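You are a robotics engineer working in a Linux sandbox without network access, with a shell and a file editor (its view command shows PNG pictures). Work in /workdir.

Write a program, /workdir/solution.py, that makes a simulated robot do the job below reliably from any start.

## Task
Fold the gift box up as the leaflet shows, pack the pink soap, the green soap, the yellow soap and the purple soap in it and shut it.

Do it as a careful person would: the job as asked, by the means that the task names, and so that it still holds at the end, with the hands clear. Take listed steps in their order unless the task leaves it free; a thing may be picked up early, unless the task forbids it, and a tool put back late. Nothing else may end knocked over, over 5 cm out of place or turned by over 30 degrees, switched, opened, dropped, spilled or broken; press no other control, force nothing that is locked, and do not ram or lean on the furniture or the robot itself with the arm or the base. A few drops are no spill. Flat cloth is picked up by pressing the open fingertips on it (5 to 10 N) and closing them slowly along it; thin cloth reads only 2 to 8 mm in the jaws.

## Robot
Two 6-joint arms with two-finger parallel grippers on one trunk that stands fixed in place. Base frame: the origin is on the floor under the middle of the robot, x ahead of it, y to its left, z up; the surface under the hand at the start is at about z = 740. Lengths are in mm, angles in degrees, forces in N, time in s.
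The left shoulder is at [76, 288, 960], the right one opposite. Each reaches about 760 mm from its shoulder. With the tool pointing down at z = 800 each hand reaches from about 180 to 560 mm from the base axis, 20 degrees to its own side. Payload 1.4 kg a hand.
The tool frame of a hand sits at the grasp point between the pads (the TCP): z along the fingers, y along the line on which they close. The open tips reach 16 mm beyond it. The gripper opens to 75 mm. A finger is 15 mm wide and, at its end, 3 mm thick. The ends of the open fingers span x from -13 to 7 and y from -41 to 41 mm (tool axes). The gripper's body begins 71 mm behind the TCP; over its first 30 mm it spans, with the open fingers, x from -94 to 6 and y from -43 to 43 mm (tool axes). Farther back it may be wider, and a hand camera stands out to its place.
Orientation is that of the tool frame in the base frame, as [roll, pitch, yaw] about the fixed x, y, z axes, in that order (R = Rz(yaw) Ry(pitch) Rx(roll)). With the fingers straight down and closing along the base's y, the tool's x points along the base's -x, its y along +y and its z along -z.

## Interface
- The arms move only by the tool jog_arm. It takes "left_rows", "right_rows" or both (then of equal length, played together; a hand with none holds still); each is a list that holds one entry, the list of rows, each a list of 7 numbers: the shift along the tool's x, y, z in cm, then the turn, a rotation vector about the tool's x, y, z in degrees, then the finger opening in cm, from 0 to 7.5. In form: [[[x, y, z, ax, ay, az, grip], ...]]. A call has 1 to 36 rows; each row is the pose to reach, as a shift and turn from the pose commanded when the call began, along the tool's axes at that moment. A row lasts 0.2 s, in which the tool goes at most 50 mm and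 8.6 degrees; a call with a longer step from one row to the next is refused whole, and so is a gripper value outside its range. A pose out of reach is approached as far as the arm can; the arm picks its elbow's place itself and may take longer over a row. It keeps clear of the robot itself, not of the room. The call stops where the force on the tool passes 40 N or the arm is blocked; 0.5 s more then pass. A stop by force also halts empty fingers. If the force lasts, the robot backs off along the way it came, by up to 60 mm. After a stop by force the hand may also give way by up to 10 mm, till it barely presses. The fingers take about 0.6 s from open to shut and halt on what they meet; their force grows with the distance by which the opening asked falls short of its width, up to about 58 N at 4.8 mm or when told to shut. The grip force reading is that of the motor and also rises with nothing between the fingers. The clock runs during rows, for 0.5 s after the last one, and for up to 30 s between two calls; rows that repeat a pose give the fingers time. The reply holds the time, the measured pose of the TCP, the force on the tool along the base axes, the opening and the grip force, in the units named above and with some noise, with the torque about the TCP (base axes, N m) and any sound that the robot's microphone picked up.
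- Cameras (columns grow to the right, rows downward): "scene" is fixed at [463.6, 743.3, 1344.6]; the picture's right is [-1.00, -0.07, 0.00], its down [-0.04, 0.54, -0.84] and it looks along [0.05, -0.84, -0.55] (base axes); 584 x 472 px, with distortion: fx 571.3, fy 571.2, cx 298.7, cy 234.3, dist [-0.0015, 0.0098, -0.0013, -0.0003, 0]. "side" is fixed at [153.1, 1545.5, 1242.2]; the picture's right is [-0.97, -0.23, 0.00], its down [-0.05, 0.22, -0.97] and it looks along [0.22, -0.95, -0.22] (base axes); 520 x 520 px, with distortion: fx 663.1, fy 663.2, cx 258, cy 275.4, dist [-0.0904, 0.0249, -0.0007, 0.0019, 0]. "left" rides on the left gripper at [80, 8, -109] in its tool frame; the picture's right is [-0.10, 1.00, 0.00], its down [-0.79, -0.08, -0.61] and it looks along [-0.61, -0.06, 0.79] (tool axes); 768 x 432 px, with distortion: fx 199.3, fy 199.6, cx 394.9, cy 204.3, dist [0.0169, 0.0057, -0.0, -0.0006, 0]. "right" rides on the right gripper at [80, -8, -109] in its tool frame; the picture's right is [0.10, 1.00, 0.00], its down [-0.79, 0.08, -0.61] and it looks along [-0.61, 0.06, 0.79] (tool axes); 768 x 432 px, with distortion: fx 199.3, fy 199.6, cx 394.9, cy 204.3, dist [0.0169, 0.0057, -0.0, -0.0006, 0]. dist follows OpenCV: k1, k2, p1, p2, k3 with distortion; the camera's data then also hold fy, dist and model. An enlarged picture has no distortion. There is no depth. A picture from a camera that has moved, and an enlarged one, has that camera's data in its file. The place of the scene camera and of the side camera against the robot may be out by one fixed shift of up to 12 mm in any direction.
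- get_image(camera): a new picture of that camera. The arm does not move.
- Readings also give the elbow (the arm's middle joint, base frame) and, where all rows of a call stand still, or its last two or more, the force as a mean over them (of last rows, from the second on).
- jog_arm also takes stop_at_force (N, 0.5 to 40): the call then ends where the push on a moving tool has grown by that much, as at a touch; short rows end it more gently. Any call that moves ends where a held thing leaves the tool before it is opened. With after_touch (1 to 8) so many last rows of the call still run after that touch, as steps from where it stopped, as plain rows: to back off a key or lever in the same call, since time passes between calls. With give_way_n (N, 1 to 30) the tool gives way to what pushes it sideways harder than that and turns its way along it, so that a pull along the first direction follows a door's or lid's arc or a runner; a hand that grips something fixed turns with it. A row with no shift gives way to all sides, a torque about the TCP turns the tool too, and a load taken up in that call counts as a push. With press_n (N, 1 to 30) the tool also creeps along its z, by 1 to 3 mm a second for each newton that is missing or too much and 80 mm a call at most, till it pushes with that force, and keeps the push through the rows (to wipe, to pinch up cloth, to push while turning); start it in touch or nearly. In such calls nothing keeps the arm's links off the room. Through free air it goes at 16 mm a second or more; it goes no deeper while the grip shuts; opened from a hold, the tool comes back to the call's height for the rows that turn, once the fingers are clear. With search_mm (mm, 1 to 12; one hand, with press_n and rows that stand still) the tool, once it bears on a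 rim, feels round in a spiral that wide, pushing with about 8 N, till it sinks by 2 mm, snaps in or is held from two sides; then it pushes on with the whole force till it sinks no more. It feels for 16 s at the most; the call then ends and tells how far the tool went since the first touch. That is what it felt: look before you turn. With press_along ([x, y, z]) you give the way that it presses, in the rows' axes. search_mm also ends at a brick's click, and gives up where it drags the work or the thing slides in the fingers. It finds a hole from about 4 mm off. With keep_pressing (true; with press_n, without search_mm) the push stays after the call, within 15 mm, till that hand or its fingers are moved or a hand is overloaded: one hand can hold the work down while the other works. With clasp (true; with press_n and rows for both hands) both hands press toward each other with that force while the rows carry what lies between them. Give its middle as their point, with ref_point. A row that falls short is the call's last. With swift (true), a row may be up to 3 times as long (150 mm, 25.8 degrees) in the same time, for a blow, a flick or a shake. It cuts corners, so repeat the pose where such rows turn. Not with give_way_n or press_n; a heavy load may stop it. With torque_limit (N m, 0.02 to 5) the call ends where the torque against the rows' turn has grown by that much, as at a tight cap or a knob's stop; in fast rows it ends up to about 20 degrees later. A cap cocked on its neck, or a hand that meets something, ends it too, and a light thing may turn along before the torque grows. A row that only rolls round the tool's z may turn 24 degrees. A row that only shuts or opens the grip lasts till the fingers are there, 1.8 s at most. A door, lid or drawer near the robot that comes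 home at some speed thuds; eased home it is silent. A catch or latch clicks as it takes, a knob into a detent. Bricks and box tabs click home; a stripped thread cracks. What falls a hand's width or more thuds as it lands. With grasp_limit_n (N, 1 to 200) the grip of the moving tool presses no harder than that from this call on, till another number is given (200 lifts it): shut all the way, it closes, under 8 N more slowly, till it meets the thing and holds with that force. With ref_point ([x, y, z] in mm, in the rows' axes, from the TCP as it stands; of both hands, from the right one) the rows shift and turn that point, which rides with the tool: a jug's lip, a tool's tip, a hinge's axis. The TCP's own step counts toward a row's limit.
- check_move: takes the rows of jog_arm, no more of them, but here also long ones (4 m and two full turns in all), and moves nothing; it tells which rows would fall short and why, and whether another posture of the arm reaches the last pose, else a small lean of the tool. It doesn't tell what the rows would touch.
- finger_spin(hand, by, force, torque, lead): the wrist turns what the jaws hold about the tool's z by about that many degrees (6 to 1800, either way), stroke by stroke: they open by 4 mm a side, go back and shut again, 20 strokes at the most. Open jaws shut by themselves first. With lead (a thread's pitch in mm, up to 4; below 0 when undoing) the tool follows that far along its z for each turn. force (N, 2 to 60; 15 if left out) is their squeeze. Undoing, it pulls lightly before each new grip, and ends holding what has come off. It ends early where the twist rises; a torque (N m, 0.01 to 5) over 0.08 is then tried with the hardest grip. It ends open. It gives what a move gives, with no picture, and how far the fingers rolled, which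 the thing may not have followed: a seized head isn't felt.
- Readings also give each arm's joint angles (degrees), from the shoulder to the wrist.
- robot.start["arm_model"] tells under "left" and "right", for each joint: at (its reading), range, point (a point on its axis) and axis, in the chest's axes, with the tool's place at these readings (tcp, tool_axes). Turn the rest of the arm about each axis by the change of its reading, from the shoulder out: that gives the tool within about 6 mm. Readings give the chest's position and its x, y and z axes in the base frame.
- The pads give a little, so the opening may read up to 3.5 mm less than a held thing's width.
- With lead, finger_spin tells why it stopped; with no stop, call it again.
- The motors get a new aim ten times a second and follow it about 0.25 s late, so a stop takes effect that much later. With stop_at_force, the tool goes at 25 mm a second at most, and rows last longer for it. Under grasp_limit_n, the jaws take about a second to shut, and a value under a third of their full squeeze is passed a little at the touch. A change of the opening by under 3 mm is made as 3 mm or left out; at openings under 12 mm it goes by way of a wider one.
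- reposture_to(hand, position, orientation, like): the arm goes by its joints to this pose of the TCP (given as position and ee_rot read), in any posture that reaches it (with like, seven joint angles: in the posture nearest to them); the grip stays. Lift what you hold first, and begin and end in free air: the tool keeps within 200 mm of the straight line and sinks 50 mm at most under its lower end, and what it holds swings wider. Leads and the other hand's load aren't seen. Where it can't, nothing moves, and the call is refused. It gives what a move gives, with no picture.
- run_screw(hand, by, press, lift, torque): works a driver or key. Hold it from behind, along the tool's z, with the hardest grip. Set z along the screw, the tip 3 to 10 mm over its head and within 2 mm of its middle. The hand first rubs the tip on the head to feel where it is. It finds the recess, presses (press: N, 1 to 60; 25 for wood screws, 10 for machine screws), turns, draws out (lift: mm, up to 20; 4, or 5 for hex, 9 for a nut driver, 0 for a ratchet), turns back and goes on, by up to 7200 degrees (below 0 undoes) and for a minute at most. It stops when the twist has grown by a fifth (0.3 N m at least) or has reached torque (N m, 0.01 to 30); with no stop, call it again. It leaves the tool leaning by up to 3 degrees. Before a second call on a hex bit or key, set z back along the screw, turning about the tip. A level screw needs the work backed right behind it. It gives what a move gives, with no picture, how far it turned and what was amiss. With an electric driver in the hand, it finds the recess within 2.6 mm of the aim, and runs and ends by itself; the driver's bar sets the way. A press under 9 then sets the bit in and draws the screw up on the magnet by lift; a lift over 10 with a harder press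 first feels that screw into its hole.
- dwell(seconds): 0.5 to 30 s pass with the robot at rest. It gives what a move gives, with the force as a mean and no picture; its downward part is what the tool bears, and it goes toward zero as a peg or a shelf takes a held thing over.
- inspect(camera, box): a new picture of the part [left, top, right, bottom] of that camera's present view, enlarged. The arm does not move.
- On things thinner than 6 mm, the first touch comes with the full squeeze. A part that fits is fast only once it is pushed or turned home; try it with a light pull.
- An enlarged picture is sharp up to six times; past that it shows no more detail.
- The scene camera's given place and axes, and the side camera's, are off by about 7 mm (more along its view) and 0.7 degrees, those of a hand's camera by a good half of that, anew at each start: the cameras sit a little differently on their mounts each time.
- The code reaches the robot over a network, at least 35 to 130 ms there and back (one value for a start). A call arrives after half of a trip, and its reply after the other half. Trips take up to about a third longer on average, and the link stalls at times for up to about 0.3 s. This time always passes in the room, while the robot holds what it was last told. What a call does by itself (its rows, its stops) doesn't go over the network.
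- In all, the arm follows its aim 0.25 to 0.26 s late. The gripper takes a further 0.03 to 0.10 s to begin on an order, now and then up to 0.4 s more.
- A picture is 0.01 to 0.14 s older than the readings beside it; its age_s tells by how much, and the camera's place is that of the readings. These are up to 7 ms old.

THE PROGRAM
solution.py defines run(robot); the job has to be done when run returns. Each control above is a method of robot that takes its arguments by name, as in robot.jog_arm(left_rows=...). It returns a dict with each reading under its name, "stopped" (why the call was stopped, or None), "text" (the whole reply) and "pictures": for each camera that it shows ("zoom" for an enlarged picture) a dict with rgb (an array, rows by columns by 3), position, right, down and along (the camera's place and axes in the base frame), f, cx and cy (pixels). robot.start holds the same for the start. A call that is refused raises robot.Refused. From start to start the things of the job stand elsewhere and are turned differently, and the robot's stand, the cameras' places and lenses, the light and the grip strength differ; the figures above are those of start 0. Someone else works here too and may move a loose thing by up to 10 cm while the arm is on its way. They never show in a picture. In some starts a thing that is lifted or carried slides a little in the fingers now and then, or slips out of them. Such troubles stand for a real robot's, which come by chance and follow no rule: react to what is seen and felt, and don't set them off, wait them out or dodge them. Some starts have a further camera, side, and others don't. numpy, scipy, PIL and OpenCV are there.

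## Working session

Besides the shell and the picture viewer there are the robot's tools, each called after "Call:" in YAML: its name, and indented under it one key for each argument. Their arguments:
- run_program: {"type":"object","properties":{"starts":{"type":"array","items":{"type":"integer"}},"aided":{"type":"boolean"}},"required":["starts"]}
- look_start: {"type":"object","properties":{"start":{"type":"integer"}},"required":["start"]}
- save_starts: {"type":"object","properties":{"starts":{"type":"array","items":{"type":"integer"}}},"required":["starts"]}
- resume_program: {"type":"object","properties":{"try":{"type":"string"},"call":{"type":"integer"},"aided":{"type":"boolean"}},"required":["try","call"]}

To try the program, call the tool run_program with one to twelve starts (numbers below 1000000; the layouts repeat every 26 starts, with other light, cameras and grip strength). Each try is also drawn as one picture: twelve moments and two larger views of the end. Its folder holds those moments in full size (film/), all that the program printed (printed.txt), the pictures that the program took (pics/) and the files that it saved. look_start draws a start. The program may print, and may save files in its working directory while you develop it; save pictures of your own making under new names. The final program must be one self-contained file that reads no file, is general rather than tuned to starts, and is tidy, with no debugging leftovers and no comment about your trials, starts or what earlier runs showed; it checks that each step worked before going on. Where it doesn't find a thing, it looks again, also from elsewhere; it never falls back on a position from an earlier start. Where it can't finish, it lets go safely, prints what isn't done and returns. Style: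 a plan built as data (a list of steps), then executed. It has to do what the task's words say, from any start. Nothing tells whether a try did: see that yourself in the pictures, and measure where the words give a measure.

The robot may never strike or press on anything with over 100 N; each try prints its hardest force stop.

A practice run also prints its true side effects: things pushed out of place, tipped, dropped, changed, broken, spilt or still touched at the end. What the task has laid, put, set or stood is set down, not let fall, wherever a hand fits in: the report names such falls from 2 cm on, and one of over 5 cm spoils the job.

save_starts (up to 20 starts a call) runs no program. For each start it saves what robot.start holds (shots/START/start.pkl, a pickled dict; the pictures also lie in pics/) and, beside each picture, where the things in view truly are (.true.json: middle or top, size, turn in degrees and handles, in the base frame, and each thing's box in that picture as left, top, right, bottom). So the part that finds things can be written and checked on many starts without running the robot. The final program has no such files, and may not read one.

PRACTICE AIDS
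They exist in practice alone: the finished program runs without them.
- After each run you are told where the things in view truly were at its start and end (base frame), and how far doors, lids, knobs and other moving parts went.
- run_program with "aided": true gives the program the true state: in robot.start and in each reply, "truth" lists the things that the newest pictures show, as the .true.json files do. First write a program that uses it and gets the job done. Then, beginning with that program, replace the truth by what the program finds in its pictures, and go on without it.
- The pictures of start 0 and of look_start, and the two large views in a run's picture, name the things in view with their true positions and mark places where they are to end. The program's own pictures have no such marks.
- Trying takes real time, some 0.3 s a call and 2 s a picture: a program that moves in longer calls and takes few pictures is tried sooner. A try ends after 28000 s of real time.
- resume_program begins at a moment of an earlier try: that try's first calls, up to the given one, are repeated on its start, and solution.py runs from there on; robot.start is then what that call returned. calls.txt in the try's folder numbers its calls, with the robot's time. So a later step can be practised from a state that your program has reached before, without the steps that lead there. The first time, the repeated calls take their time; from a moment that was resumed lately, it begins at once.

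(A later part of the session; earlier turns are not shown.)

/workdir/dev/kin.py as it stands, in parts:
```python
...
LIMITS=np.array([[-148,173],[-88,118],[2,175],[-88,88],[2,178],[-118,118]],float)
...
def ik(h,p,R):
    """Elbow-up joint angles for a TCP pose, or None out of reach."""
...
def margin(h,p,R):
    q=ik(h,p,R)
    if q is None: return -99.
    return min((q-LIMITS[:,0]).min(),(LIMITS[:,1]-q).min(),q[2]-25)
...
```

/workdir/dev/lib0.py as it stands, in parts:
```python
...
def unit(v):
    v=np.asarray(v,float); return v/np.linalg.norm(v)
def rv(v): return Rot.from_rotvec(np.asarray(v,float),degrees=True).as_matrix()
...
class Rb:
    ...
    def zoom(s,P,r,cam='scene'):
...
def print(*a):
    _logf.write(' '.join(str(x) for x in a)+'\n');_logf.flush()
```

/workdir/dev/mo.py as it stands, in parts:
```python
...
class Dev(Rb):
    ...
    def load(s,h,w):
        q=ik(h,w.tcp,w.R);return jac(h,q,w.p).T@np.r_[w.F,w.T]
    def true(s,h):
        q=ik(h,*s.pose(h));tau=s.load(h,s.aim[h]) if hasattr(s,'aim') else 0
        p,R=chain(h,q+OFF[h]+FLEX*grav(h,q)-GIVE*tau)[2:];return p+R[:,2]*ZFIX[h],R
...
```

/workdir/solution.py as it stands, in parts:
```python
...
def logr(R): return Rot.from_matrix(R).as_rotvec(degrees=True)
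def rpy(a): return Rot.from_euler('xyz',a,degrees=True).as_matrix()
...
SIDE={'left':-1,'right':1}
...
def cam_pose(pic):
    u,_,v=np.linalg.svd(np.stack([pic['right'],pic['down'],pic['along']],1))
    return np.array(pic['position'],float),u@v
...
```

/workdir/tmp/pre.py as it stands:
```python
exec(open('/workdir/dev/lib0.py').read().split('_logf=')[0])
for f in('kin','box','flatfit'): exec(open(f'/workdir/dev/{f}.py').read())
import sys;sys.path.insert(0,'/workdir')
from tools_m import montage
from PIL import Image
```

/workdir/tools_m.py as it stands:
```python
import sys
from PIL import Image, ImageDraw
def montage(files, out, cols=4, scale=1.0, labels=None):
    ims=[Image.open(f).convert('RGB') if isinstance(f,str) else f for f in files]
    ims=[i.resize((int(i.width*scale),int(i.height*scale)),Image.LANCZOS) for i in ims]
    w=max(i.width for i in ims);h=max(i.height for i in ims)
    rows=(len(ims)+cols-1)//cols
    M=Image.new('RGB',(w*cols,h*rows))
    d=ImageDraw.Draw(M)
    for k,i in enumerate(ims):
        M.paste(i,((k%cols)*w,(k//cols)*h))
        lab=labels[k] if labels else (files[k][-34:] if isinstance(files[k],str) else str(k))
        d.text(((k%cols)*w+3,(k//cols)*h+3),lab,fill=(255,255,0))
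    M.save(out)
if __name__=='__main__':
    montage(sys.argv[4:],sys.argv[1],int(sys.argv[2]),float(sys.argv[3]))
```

View /workdir/tmp/a.png

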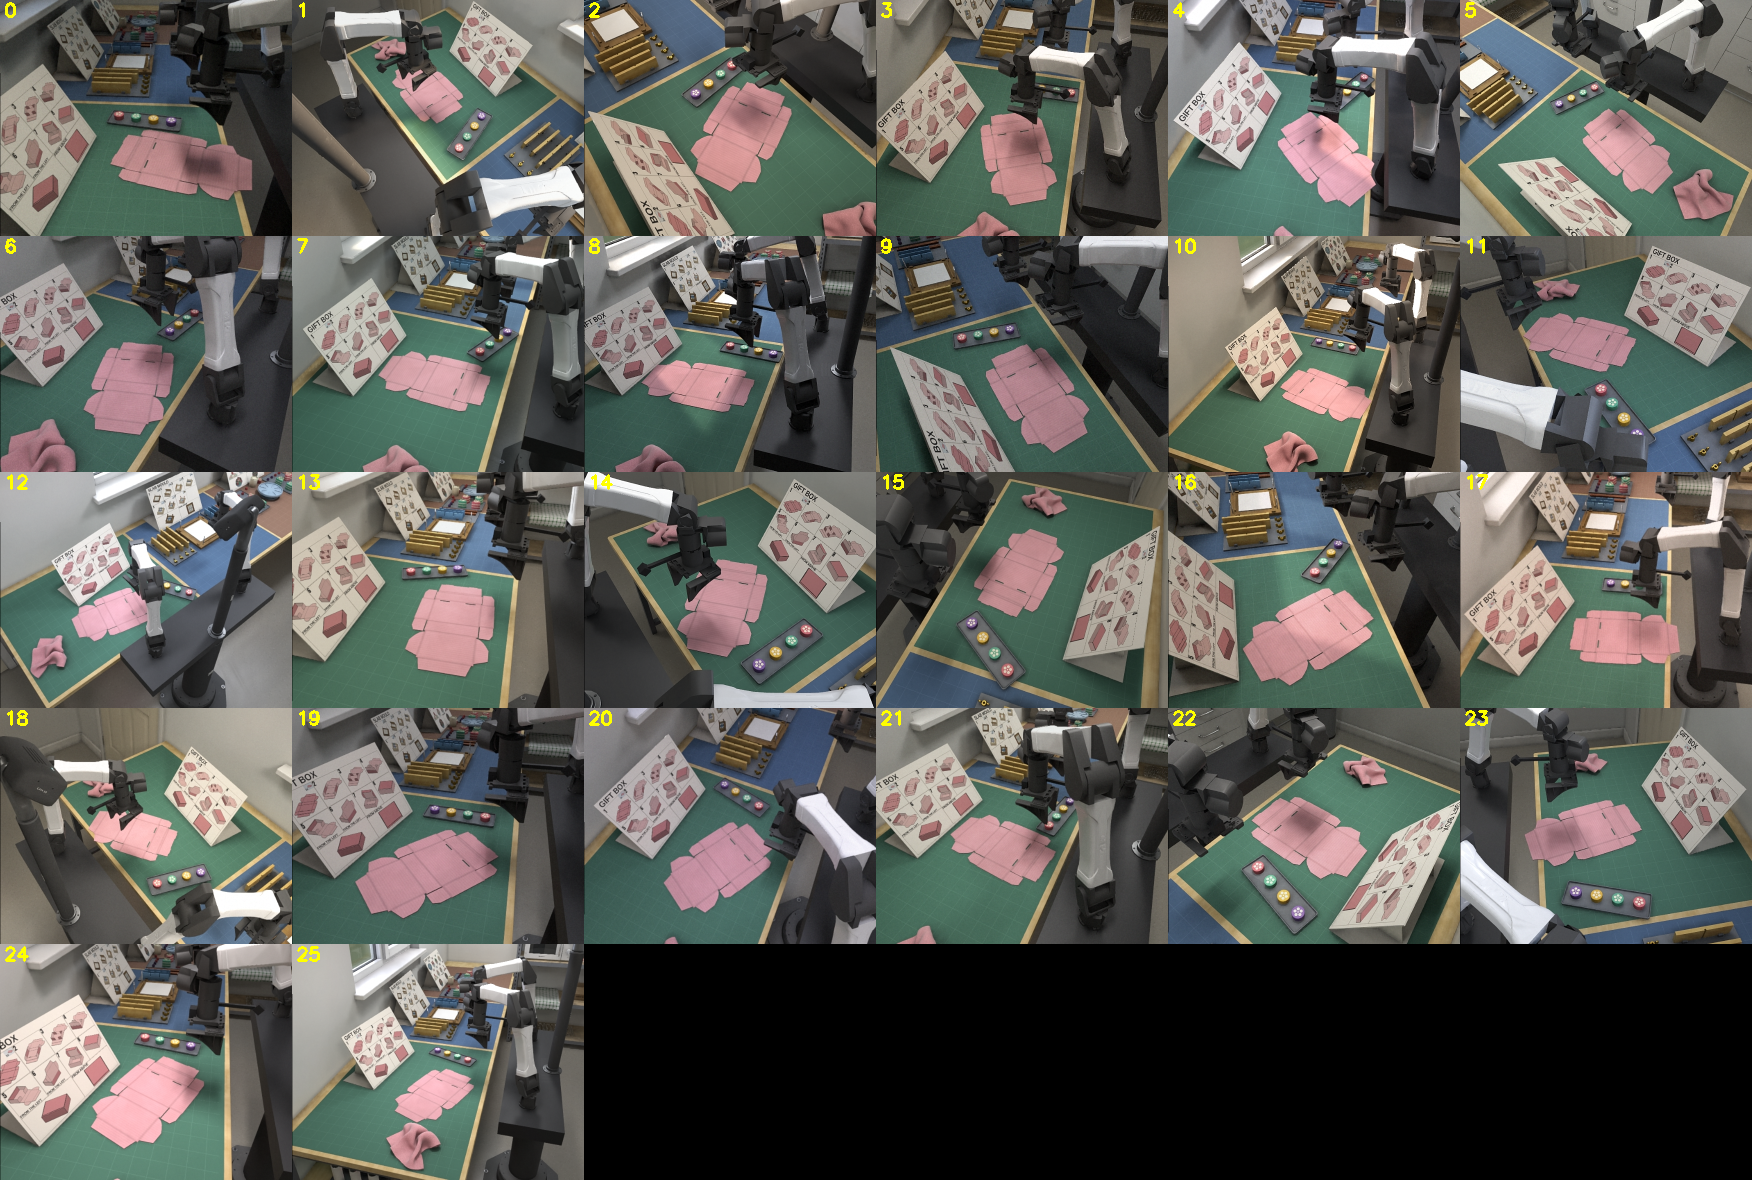

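```bash
cd /workdir; python3 tmp/map.py; python3 tools_m.py tmp/a.png 1 1 tmp/a.png tmp/b.png
```

```text
0 [457.0, 23.0] 77.0 tray [544.0, -183.0] 81.0 x 399.0 689.0 ymax -117.0 at x 413.0Traceback (most recent call last):
  File "/workdir/tmp/map.py", line 29, in <module>
    b=T['gift box'];t=T['soap tray'];R=rot([0,0,t['yaw']])[:2,:2];c=np.array([[a*45,d*140] for a in(-1,1) for d in(-1,1)])@R.T+t['centre'][:2]
                      ~^^^^^^^^^^^^^
KeyError: 'soap tray'
```

View /workdir/tmp/a.png

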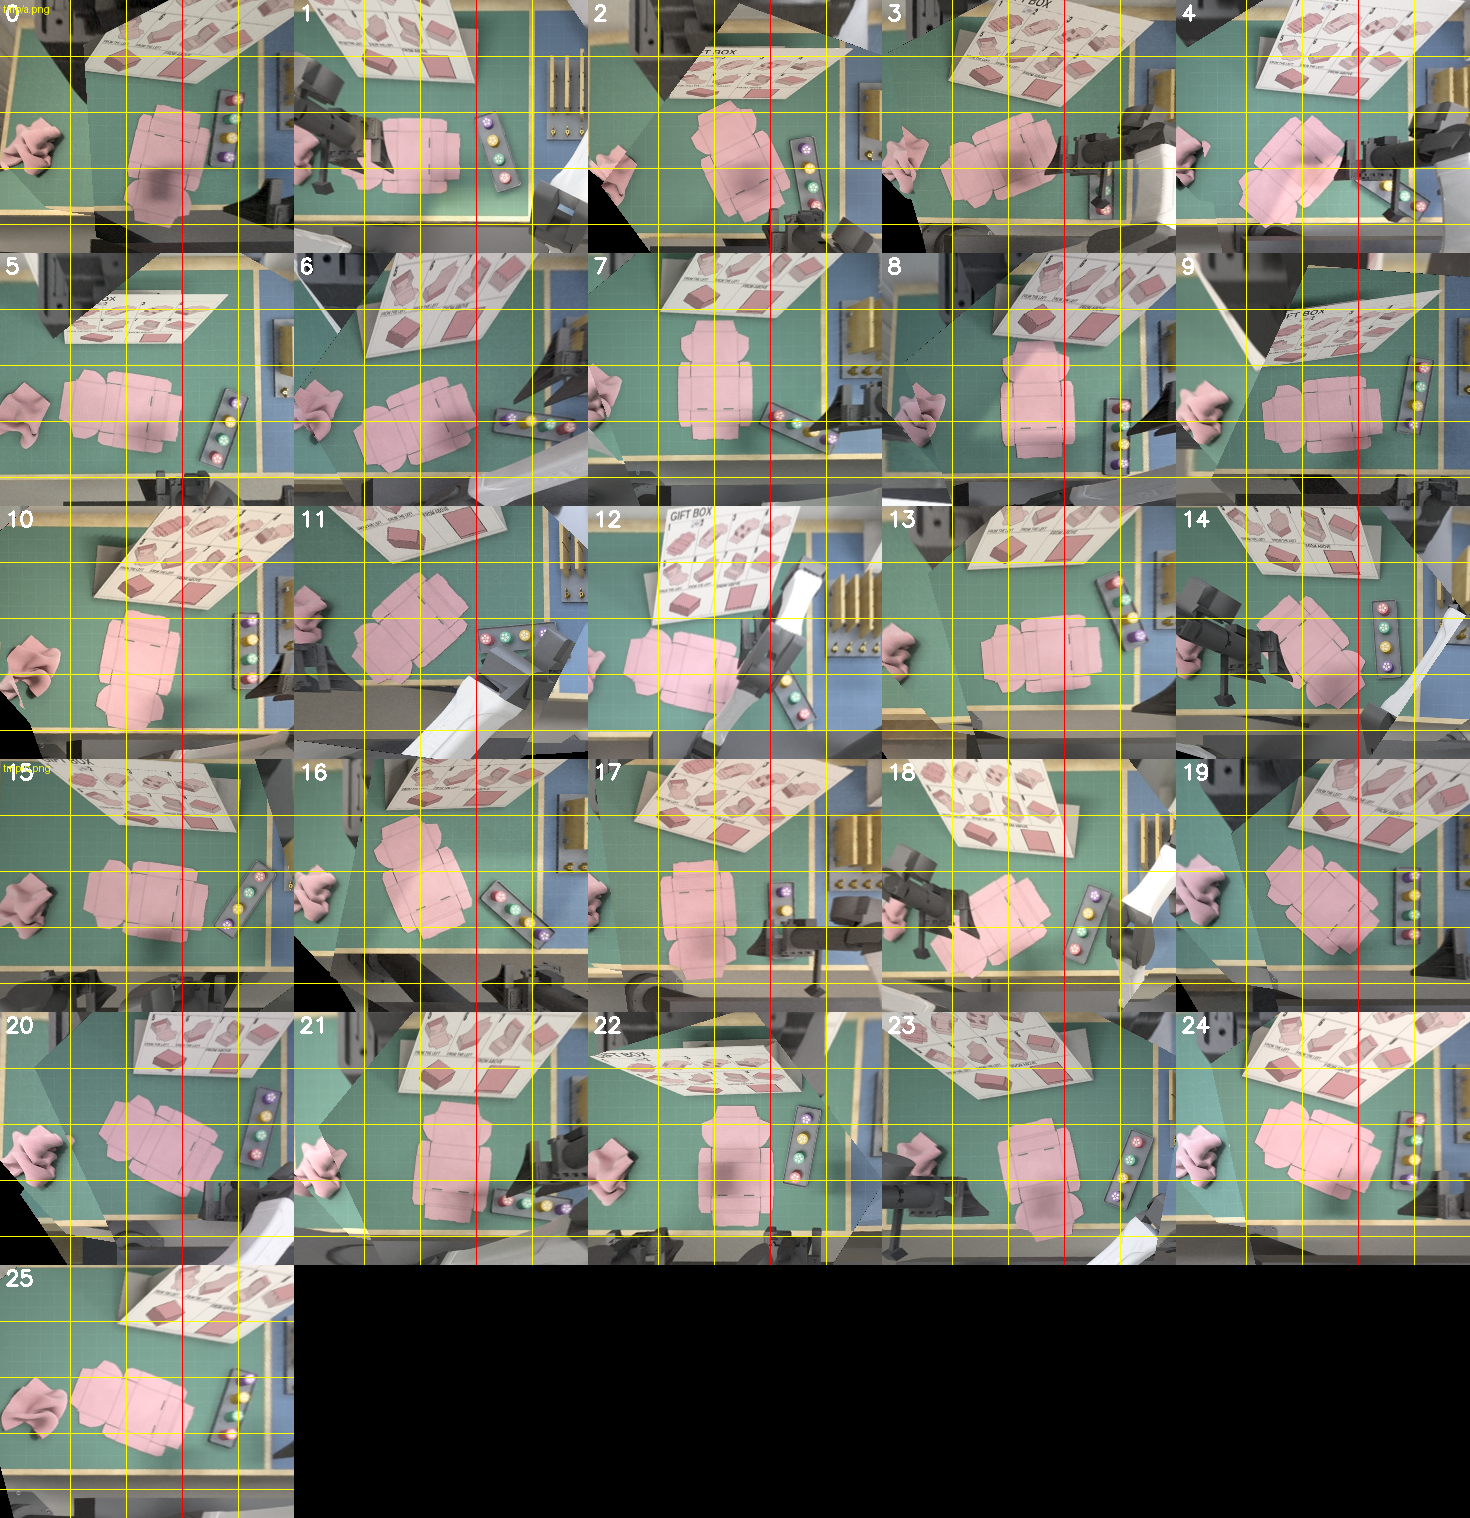

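```bash
cd /workdir; python3 - <<'E'
exec(open('/workdir/tmp/pre.py').read())
import json,glob
names=set()
def axes(z,y):
    z=unit(z);y=np.asarray(y,float);y=unit(y-z*(y@z));return np.stack([np.cross(y,z),y,z],1)
for s in range(26):
    T={}
    for f in glob.glob(f'shots/{s}/pics/*.true.json'):
        for t in json.load(open(f))['things']: T[(t['name'],tuple(t.get('centre',t.get('top',[0]))))]=t;names.add(t['name'])
    o=[]
    for (n,c),t in T.items():
        if n.endswith('soap') and 'goal' not in n:
            d=np.array(c)-[60,-300,0];r=np.hypot(*d[:2]);er=unit([*d[:2],0]);en=np.array([-er[1],er[0],0]);best=None
            for tl in range(0,70,5):
                z=er*np.sin(np.radians(tl))-np.array([0,0,1])*np.cos(np.radians(tl))
                m=[margin('right',np.array([*c[:2],763.]),axes(z,en*f)) for f in(1,-1)]
                if max(m)>4: best=tl;break
            o.append((c[0],c[1],round(r),best))
    print(s,sorted(o))
print(names);print(t)
print([t for t in T.values() if 'soap' in t['name']][:2])
E
cat runs/037*/log.txt | cut -c1-170 | head -60
```

```text
0 [(443.0, -168.0, 405, 0), (510.0, -178.0, 466, 0), (578.0, -188.0, 530, 15), (645.0, -198.0, 594, 30)]
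1 [(350.0, -82.0, 363, 0), (414.0, -60.0, 428, 0), (479.0, -39.0, 494, 5), (543.0, -18.0, 559, 20)]
2 [(281.0, -158.0, 263, 0), (348.0, -146.0, 327, 0), (415.0, -134.0, 392, 0), (482.0, -123.0, 458, 0)]
3 [(256.0, -160.0, 241, 0), (324.0, -159.0, 299, 0), (392.0, -157.0, 361, 0), (460.0, -156.0, 425, 0)]
4 [(261.0, -227.0, 214, 0), (298.0, -170.0, 271, 0), (336.0, -113.0, 333, 0), (373.0, -56.0, 397, 0)]
5 [(283.0, -105.0, 296, 0), (347.0, -129.0, 334, 0), (410.0, -153.0, 380, 0), (474.0, -177.0, 432, 0)]
6 [(367.0, -309.0, 307, 0), (378.0, -241.0, 323, 0), (388.0, -174.0, 351, 0), (398.0, -107.0, 389, 0)]
7 [(320.0, -214.0, 274, 0), (348.0, -152.0, 324, 0), (376.0, -90.0, 379, 0), (404.0, -28.0, 439, 0)]
8 [(243.0, -200.0, 209, 0), (311.0, -203.0, 269, 0), (379.0, -207.0, 332, 0), (447.0, -210.0, 397, 0)]
9 [(389.0, -200.0, 344, 0), (456.0, -212.0, 406, 0), (522.0, -224.0, 468, 0), (589.0, -236.0, 533, 15)]
10 [(395.0, -256.0, 338, 0), (463.0, -257.0, 405, 0), (531.0, -258.0, 473, 0), (599.0, -258.0, 541, 15)]
11 [(505.0, -68.0, 502, 5), (511.0, -136.0, 480, 0), (517.0, -204.0, 467, 0), (523.0, -272.0, 464, 0)]
12 [(272.0, -136.0, 268, 0), (332.0, -104.0, 335, 0), (392.0, -71.0, 403, 0), (452.0, -39.0, 471, 0)]
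13 [(510.0, -242.0, 454, 0), (573.0, -215.0, 520, 10), (636.0, -189.0, 587, 25), (698.0, -162.0, 653, 45)]
14 [(414.0, -107.0, 403, 0), (482.0, -103.0, 466, 0), (549.0, -98.0, 529, 15), (617.0, -94.0, 594, 30)]
15 [(423.0, -180.0, 382, 0), (480.0, -217.0, 428, 0), (536.0, -255.0, 478, 0), (593.0, -292.0, 533, 15)]
16 [(373.0, -209.0, 326, 0), (418.0, -158.0, 385, 0), (464.0, -108.0, 447, 0), (509.0, -57.0, 511, 10)]
17 [(329.0, -58.0, 362, 0), (397.0, -55.0, 417, 0), (465.0, -53.0, 474, 0), (533.0, -50.0, 535, 15)]
18 [(338.0, -49.0, 375, 0), (402.0, -72.0, 411, 0), (466.0, -96.0, 454, 0), (530.0, -119.0, 504, 5)]
19 [(379.0, -188.0, 338, 0), (447.0, -189.0, 403, 0), (515.0, -190.0, 468, 0), (583.0, -191.0, 534, 15)]
20 [(478.0, -255.0, 420, 0), (544.0, -272.0, 485, 0), (610.0, -288.0, 550, 20), (676.0, -305.0, 616, 35)]
21 [(291.0, -284.0, 232, 0), (301.0, -217.0, 255, 0), (310.0, -149.0, 292, 0), (320.0, -82.0, 339, 0)]
22 [(421.0, -88.0, 419, 0), (488.0, -101.0, 472, 0), (554.0, -113.0, 528, 15), (621.0, -126.0, 587, 25)]
23 [(367.0, -192.0, 325, 0), (430.0, -216.0, 379, 0), (494.0, -240.0, 438, 0), (557.0, -265.0, 498, 5)]
24 [(411.0, -144.0, 384, 0), (478.0, -153.0, 443, 0), (546.0, -161.0, 505, 5), (613.0, -170.0, 568, 20)]
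25 [(391.0, -152.0, 363, 0), (456.0, -173.0, 416, 0), (520.0, -195.0, 472, 0), (585.0, -216.0, 532, 15)]
{'gift box left side', 'gift box', 'gift box left front ear', 'gift box wall top', 'gift box right front ear', 'soap tray', 'gift box lid', 'gift box front wall', 'gift box lid flap', 'gift box right back ear', 'soap', 'gift box right lid wing', 'gift box right side', 'wing nut', 'gift box back wall', 'gift box inner wall', 'gift box left back ear', 'gift box left lid wing', 'gift box inside'}
{'name': 'gift box right front ear', 'centre': [547.0, 7.0, 741.0], 'handles': [[534.0, -12.0, 741.0]], 'moves': 'turns', 'axis': [-0.93, 0.36, 0.0], 'pivot': [558.0, 34.0, 741.0], 'now': -0.0, 'shut_open': [90.0, 0.0], 'box': [370, 220, 395, 235]}
[{'name': 'soap', 'centre': [391.0, -152.0, 754.0], 'size': [38.0, 38.0, 20.0], 'yaw': 72.0, 'tilt': 0, 'foot_top_z': [744.0, 764.0], 'box': [284, 177, 306, 197]}, {'name': 'soap', 'centre': [456.0, -173.0, 754.0], 'size': [38.0, 38.0, 20.0], 'yaw': 112.0, 'tilt': 0, 'foot_top_z': [744.0, 764.0], 'box': [288, 203, 308, 220]}]
  hold (20.0, 0, 25, 180)
hold l at [-4 128 3] lag [4 2 2] [1 -1 -0] F [2 -3 -27] g 0.0 | side+=78 side-=79 | 404 141 -1 
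  ear (np.float64(4.4558769730553145), 315, 12, 45) [-107.  -118.1] [-107.  -117.9] [-116.6  -99.5]
begun r at [-92 -114 17] lag [3 2 2] [1 -1 -0] F [4 2 1] g 0.0 | side-=79 fear-=16 | 404 141 -1 
swept r at [-68 -27 32] lag [-0 2 3] [0 -0 0] F [-1 -0 0] g 0.0 | side-=69 fear-=143 | 404 141 -1 
off r at [-50 -74 75] lag [-0 0 -0] [-0 -0 0] F [2 -1 1] g 0.0 | side-=69 fear-=82 | 404 141 -1 
  ear (np.float64(-2.6734972716073173), 225, 24, 45) [ 119.9 -118.3] [ 117.4 -117.8] [116.4 -95.1]
begun r at [94 -115 16] lag [-2 3 3] [0 0 0] F [-0 1 -1] g 0.0 | side+=78 fear+=11 | 404 141 -1 
swept r at [68 -29 34] lag [1 5 0] [1 -0 0] F [2 1 -0] g 0.0 | side+=67 fear+=143 | 404 141 -1 
off r at [51 -72 75] lag [-1 -1 -0] [0 -0 0] F [-0 -1 1] g 0.0 | side+=67 fear+=82 | 404 141 -1 
  hold (20.0, 0, 25, 210)
hold r at [-2 -129 -0] lag [2 -1 5] [0 0 -0] F [7 5 -33] g 0.0 | side+=67 side-=69 fear+=82 fear-=82 | 404 141 -1 
  ear (np.float64(0.08299655224271518), 90, 24, 135) [-104.7  112.9] [-104.7  113. ] [-116.4   99.4]
begun l at [-89 109 18] lag [3 -2 1] [-0 -0 0] F [1 -1 -2] g 0.0 | side-=79 bear-=15 | 404 141 -1 1
swept l at [-65 27 33] lag [-2 -3 2] [-1 1 0] F [-1 -1 0] g 0.0 | side-=70 bear-=144 | 404 141 -1 
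off l at [-49 71 75] lag [-1 1 -0] [-0 0 0] F [1 0 2] g 0.0 | side-=70 bear-=82 | 404 141 -1 
  ear (np.float64(-2.824164789746499), 135, 24, 135) [117.4 113.3] [114.9 113.5] [116.4  95.1]
begun l at [94 108 18] lag [-2 0 1] [0 1 -0] F [-4 1 1] g 0.0 | side+=82 bear+=13 | 404 141 -1 
swept l at [68 25 32] lag [2 -2 1] [-0 -0 0] F [2 -1 -0] g 0.0 | side+=68 bear+=148 | 404 141 -1 
off l at [49 73 74] lag [1 -0 1] [-0 -0 -0] F [0 -0 -0] g 0.0 | side+=68 bear+=85 | 404 141 -1 
ears l at [-81 286 210] lag [1 2 -0] [0 -0 -0] F [-2 -0 -0] g 74.8 | side+=68 side-=70 fear+=82 fear-=82 bear+=85 bear-=82 | 404 141 -1 
== MARK ears 313.3
   flips {1: -16, -1: -99}
UNREACHABLE right [404.3   8.2 863.8] [  45.2   34.1   86.6   52.7   86.7 -123.5]
```

```bash
cd /workdir; python3 - <<'E'
exec(open('/workdir/tmp/pre.py').read())
def axes(z,y):
    z=unit(z);y=np.asarray(y,float);y=unit(y-z*(y@z));return np.stack([np.cross(y,z),y,z],1)
HULL=np.array([(x,y,z) for x,w,z in((105,25,-85),(105,25,-135),(-94,55,-71),(8,55,-71),(-90,40,-200),(0,40,-200),(-56,45,-42)) for y in(-w,w)])
for lam in(0,10,15,20,25):
  for tmax in (0,10,20,25,30,35,40):
    best=(0,)
    for az in range(0,360,10):
      for t in {-tmax,tmax}:
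       for l in {-lam,lam}:
        R=rv([0,0,az])@axes([0,0,-1],[0,1,0])@rv([0,t,0])@rv([l,0,0])
        low=((HULL-[0,0,10])@R.T)[:,2].min()+754
        for r in range(720,480,-5):
            p=np.array([60+r,-300,754.])-R[:,2]*10
            q=ik('right',p,R)
            if q is not None and min((q-LIMITS[:,0]).min(),(LIMITS[:,1]-q).min())>3 and q[2]>27:
                best=max(best,(r,az,t,l,round(low),round(q[5])));break
    print(lam,tmax,best)
E
```

```text
0 0 (540, 250, 0, 0, 806, 105)
0 10 (570, 240, 10, 0, 795, 113)
0 20 (585, 240, 20, 0, 784, 112)
0 25 (595, 350, -25, 0, 796, 10)
0 30 (615, 350, -30, 0, 784, 9)
0 35 (635, 350, -35, 0, 772, 9)
0 40 (655, 350, -40, 0, 759, 9)
10 0 (585, 250, 0, -10, 797, 106)
10 10 (595, 250, 10, -10, 787, 105)
10 20 (605, 250, 20, -10, 776, 105)
10 25 (610, 250, 25, -10, 770, 105)
10 30 (625, 340, -30, -10, 779, 16)
10 35 (645, 340, -35, -10, 767, 16)
10 40 (660, 350, -40, -10, 755, 6)
15 0 (605, 250, 0, -15, 793, 107)
15 10 (615, 250, 10, -15, 782, 107)
15 20 (625, 250, 20, -15, 771, 107)
15 25 (630, 250, 25, -15, 765, 108)
15 30 (635, 330, -30, -15, 775, 24)
15 35 (650, 340, -35, -15, 764, 15)
15 40 (670, 330, -40, -15, 752, 22)
20 0 (625, 250, 0, -20, 787, 107)
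20 10 (635, 250, 10, -20, 777, 108)
20 20 (645, 250, 20, -20, 766, 109)
20 25 (650, 250, 25, -20, 761, 110)
20 30 (655, 250, 30, -20, 755, 112)
20 35 (660, 330, -35, -20, 760, 22)
20 40 (675, 330, -40, -20, 748, 21)
25 0 (645, 250, 0, -25, 782, 107)
25 10 (655, 250, 10, -25, 772, 108)
25 20 (665, 250, 20, -25, 761, 111)
25 25 (670, 250, 25, -25, 756, 113)
25 30 (675, 250, 30, -25, 750, 114)
25 35 (670, 320, -35, -25, 756, 30)
25 40 (685, 320, -40, -25, 744, 29)
```

```bash
cd /workdir; ls runs/055*/pics | grep png | tr '\n' ' ' | cut -c1-1500; echo; ls runs/045*/pics | grep png | tr '\n' ' '| cut -c1-1500; echo;  ls runs/046*/pics | grep png | tr '\n' ' '| cut -c1-1500; du -sh runs; df -h . | tail -1; nproc
```

```text
277_scene.png 286_scene.png 296_scene.png 304_scene.png 314_scene.png 323_scene.png 333_scene.png 343_scene.png 351_scene.png 360_scene.png 369_scene.png 379_scene.png 389_scene.png 397_scene.png 399_scene.png 401_scene.png 402_zoom.png 407_zoom.png 412_zoom.png 415_zoom.png 421_scene.png 423_zoom.png 

201_scene.png 210_scene.png 223_scene.png 224_zoom.png 225_right.png 230_zoom.png 231_right.png 236_zoom.png 237_right.png 240_zoom.png 241_right.png 252_zoom.png 253_right.png 256_scene.png 258_zoom.png 

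260_scene.png 269_left.png 271_scene.png 272_zoom.png 
563M	runs
/dev/vda        252G  2.1G   80G   3% /
2
```

```bash
cd /workdir; python3 tools_m.py tmp/a.png 2 1 runs/046*/pics/269_left.png runs/045*/pics/225_right.png runs/045*/pics/258_zoom.png runs/055*/pics/423_zoom.png; cat runs/045*/pics/258_zoom.json; python3 -c "
from PIL import Image;import glob
for f in glob.glob('runs/015_start22/pics/*zoom.png')[:2]+glob.glob('runs/045*/pics/258_zoom.png'): print(Image.open(f).size)"
```

```text
{"position": [849.9, -339.0, 1469.7], "right": [0.7959, 0.6054, 0.0], "down": [0.4522, -0.5945, -0.6649], "along": [-0.4025, 0.5292, -0.7469], "f": 1536.1, "cx": 387.9, "cy": 266.3, "age_s": 0.064}(768, 435)
(768, 435)
(584, 475)
```

View /workdir/tmp/a.png

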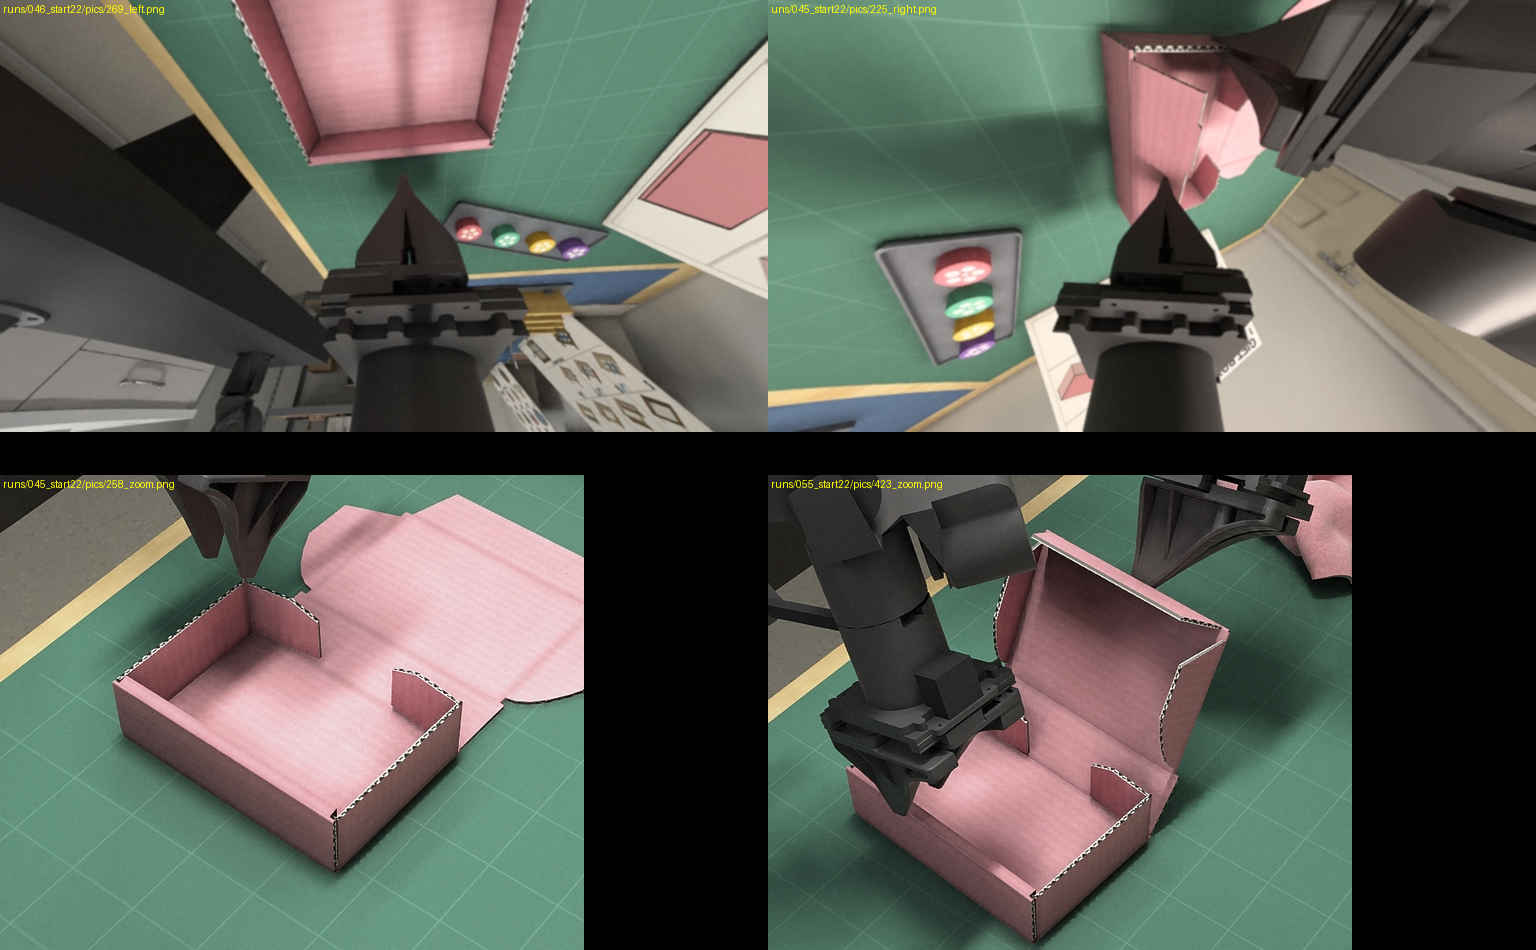

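```bash
cd /workdir; cat dev/e8.py dev/e7.py; grep -n "nudge\|roll(" runs/045*/solution.py | tail -4; sed -n '/^def run/,$p' runs/045*/solution.py; cat runs/045*/log.txt | cut -c1-200; python3 - <<'E'
exec(open('/workdir/tmp/pre.py').read())
for s in range(0,26,3):
    st=pickle.load(open(f'shots/{s}/start.pkl','rb'))
    for h in SIDE:
        p=np.array(st[h+'_position']);R=rpy(st[h+'_ee_rot']);e,Rc=cam_pose(st['pictures'][h]);q=ik(h,p,R);qr=np.array(st[h+'_joint angles'])[[0,1,3,4,5,6]]
        print(s,h[0],R.T@(e-p),logr(R.T@Rc),q-qr,st[h+'_ft_force'])
print(st['text'][:600])
E
```

```text
def run(robot):
    b=Dev(robot);h='left';c0=b.c
    for goal,ns in(((385,160,-90),('bear-','bear+')),((450,160,-90),('fear-','fear+'))):
        if np.linalg.norm(b.c[:2]-goal[:2])>15: move_box(b,h,-1,goal);b.look()
        for n in ns:
            for k in range(2):
                if b.A[n]<78: ear(b,h,n);b.look()
    move_box(b,h,-1,(440,130,-90));b.look()
    b.mark('ears');b.snap()
    for k in range(4):
        a=b.A['top']+b.A['inner']
        if a>70: break
        pinch(b,h,'inner',(0,-115,0),(0,-1,0),48.5,P=25,a0=a,only=['front','top','inner'],k=1.4,over=150)
    b.mark('inner');b.snap()
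def run(robot):
    b=Dev(robot);h='left';c0=b.c
    for sg,n in((-1,'side-'),(1,'side+')):
        for k in range(6):
            if b.A[n]>76: break
            pinch(b,h,n,(sg*86.5,0,0),(sg,0,0),48.2,fine=sg<0);b.look()
            if np.linalg.norm(b.c-c0)>45: return
        b.mark(n)
    for n in('fear-','bear-','fear+','bear+'):
        for k in range(2):
            if b.A[n]<78: ear(b,h,n);b.look()
    b.mark('ears');b.snap()
419:def nudge(b,h,sg):
424:def roll(b,h,sg,x,yg=20):
454:    b=Dev(robot);hold(b,'right',(0,-130,0),-120);nudge(b,'left',1);unhold(b,'right');b.look()
455:    roll(b,'right',-1,-15,22);park(b,'right');b.look();b.st('rolled');b.mark('rolled');b.snap()
def run(robot):
    b=Dev(robot);hold(b,'right',(0,-130,0),-120);nudge(b,'left',1);unhold(b,'right');b.look()
    roll(b,'right',-1,-15,22);park(b,'right');b.look();b.st('rolled');b.mark('rolled');b.snap()
  hold (20.0, 0, 25, 210)
hold r at [-3 -129 5] lag [3 -1 -0] [-0 -0 -0] F [2 1 -20] g 0.0 | side+=68 side-=70 fear+=82 fear-=82 bear+=85 bear-=82 | 404 141 -1 
pushed l at [91 9 30] lag [2 1 5] [0 -0 0] F [-9 0 2] g 0.0 | side+=92 | 404 141 -1 2
off l at [119 9 71] lag [-1 1 -0] [0 0 0] F [1 -0 1] g 0.0 | side+=79 | 404 141 -1 
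  take 21.0 -30
took l at [-92 21 27] lag [-1 -0 0] [-0 0 -0] F [3 0 0] g 2.0 | side+=79 side-=87 fear+=82 fear-=82 bear+=85 bear-=82 | 411 141 -2 
roll (np.float64(4.982529236453369), -10, 0)
under r at [-14 -158 7] lag [-1 2 2] [0 -0 0] F [0 2 -0] g 0.0 | front=-1 top=0 inner=0 side+=79 side-=76 fear+=82 fear-=82 | 408 144 -2 11
down r at [-13 -156 12] lag [-3 1 2] [0 0 0] F [-0 2 1] g 0.0 | front=9 top=5 inner=4 side+=79 side-=88 fear+=82 fear-=82 | 406 148 -1 
up r at [-15 -50 87] lag [-0 -6 -2] [-1 0 -0] F [1 5 -2] g 0.0 | front=91 top=12 inner=10 side+=78 side-=88 fear+=92 fear-=90 | 406 148 -1 
== MARK up 364.3
open r at [-17 -32 86] lag [1 -15 -7] [-3 1 -1] F [-0 1 -4] g 60.2 | front=91 top=30 inner=14 side+=78 side-=88 fear+=95 fear-=92 | 406 148 -1 
90 r at [-15 -27 49] lag [-0 -4 3] [-1 0 0] F [0 -0 -4] g 60.4 | front=84 top=83 inner=24 side+=88 side-=88 fear+=89 fear-=89 | 406 148 -1 
120 r at [-16 -32 30] lag [1 -3 6] [-1 -0 0] F [1 0 -5] g 35.2 | front=88 top=87 inner=52 side+=89 side-=89 fear+=89 fear-=89 | 406 148 -1 
150 r at [-18 -42 15] lag [2 -3 9] [-1 -1 0] F [1 2 -4] g 21.2 | front=89 top=88 inner=75 side+=89 side-=89 fear+=90 fear-=90 | 406 148 -1 
180 r at [-19 -53 14] lag [3 -7 6] [-1 -1 0] F [2 3 -4] g 10.6 | front=90 top=70 inner=107 side+=88 side-=88 fear+=90 fear-=90 | 406 148 -1 
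shut r at [-18 -54 14] lag [2 -5 6] [-1 -1 0] F [-2 -2 -7] g 8.4 | front=90 top=72 inner=108 side+=88 side-=88 fear+=90 fear-=90 | 406 147 -1 
opened r at [-18 -58 10] lag [0 0 3] [0 -0 0] F [-2 -1 -0] g 29.6 | front=90 top=74 inner=105 side+=88 side-=88 fear+=90 fear-=90 | 406 147 -1 
off r at [-25 -57 58] lag [-0 -2 0] [-0 -0 0] F [0 -1 1] g 29.6 | front=90 top=74 inner=105 side+=88 side-=88 fear+=90 fear-=90 | 406 147 -1 
rolled l at [-93 48 70] lag [-0 -1 -1] [0 0 -0] F [-0 -0 0] g 29.8 | front=90 top=74 inner=105 side+=88 side-=88 fear+=90 fear-=90 bear+=85 bear-=82 | 406 147 -1 
== MARK rolled 396.9
0 l [  79.7    7.5 -108.8] [-28.4 -31.4  91.8] [ 0.  0. -0.  0.  0.  0.] [-0.7, 1.1, 0.3]
0 r [  80.6   -7.6 -109.4] [-30.6 -27.8  81.2] [ 0.1 -0.  -0.   0.   0.1  0.1] [0.7, -0.8, -0.2]
3 l [  80.6    7.9 -108.9] [-28.3 -31.4  91.9] [-0.1  0.  -0.  -0.  -0.1  0. ] [0.5, -0.5, -0.4]
3 r [  79.7   -7.6 -109.5] [-30.4 -27.7  81.2] [ 0.1  0.1 -0.1 -0.   0.1 -0. ] [0.0, 0.8, 0.1]
6 l [  80.3    7.4 -108.7] [-28.4 -31.4  91.7] [-0.  0. -0. -0. -0.  0.] [1.3, -0.3, 0.0]
6 r [  80.2   -7.5 -109.4] [-30.5 -27.8  81. ] [-0.   0.1  0.  -0.  -0.  -0. ] [0.3, -0.1, 0.9]
9 l [  80.4    7.6 -108.7] [-28.4 -31.5  91.7] [-0.   0.1 -0.1  0.1 -0.  -0. ] [-0.5, 0.7, -0.2]
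9 r [  79.8   -7.2 -109.4] [-30.5 -27.8  81.1] [-0. -0. -0. -0.  0. -0.] [-0.7, 0.0, 0.7]
12 l [  80.3    7.7 -108.5] [-28.4 -31.3  91.8] [-0.  0. -0. -0.  0. -0.] [-0.2, -0.2, 0.5]
12 r [  80.2   -7.3 -109.6] [-30.6 -27.7  81.1] [ 0.   0.1 -0.1  0.1  0.1  0.1] [0.4, -0.4, 0.0]
15 l [  80.7    7.6 -108.6] [-28.4 -31.4  91.8] [-0.  0.  0.  0.  0. -0.] [0.2, -0.2, -0.1]
15 r [  79.5   -7.4 -109.4] [-30.6 -27.8  81. ] [-0.  0.  0. -0. -0. -0.] [-0.6, 0.1, 0.1]
18 l [  80.7    7.3 -108.9] [-28.5 -31.3  91.8] [-0.1  0.1 -0.1 -0.  -0.   0. ] [-0.3, 0.2, 0.4]
18 r [  79.7   -7.5 -109.5] [-30.7 -27.7  81.1] [ 0. -0.  0. -0. -0.  0.] [0.3, 0.0, 0.2]
21 l [  80.2    8.1 -108.7] [-28.4 -31.4  91.7] [ 0.  -0.  -0.1  0.   0.   0. ] [0.7, -0.8, -0.7]
21 r [  79.3   -7.8 -109.2] [-30.5 -27.7  81. ] [-0.   0.  -0.  -0.  -0.   0.1] [-0.4, -0.6, -0.3]
24 l [  80.7    8.2 -108.8] [-28.5 -31.5  91.7] [-0.   0.1 -0.1  0.1 -0.  -0. ] [-0.2, 0.0, -0.1]
24 r [  79.7   -8.1 -109.5] [-30.5 -27.8  81. ] [ 0.1 -0.  -0.  -0.   0.   0.1] [-0.8, -0.5, -0.5]
clock: 0.0
left_position: [316.5, 106.2, 953.5]
left_ee_rot: [-179.6, 0.0, 179.9]
left_ft_force: [-0.2, 0.0, -0.1]
left_wrist_torque: [-0.06, -0.01, -0.01]
left_finger_gap: 74.9
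left_finger_force: 0.1
left_joint angles: [32.7, 18.7, 0.0, 88.7, 72.3, 89.7, 32.6]
left_elbow: [148.0, 243.0, 1210.2]
right_position: [348.6, -187.9, 951.6]
right_ee_rot: [179.6, 0.3, 179.9]
right_ft_force: [-0.8, -0.5, -0.5]
right_wrist_torque: [0.02, 0.03, 0.04]
right_finger_gap: 74.9
right_finger_force: 0.0
right_joint angles: [18.4, 17.2, 0.0, 91.2, 71.3, 89.7, 18.5]
right_elbow: [153.0, -268.8, 1212.1]
chest posi
```

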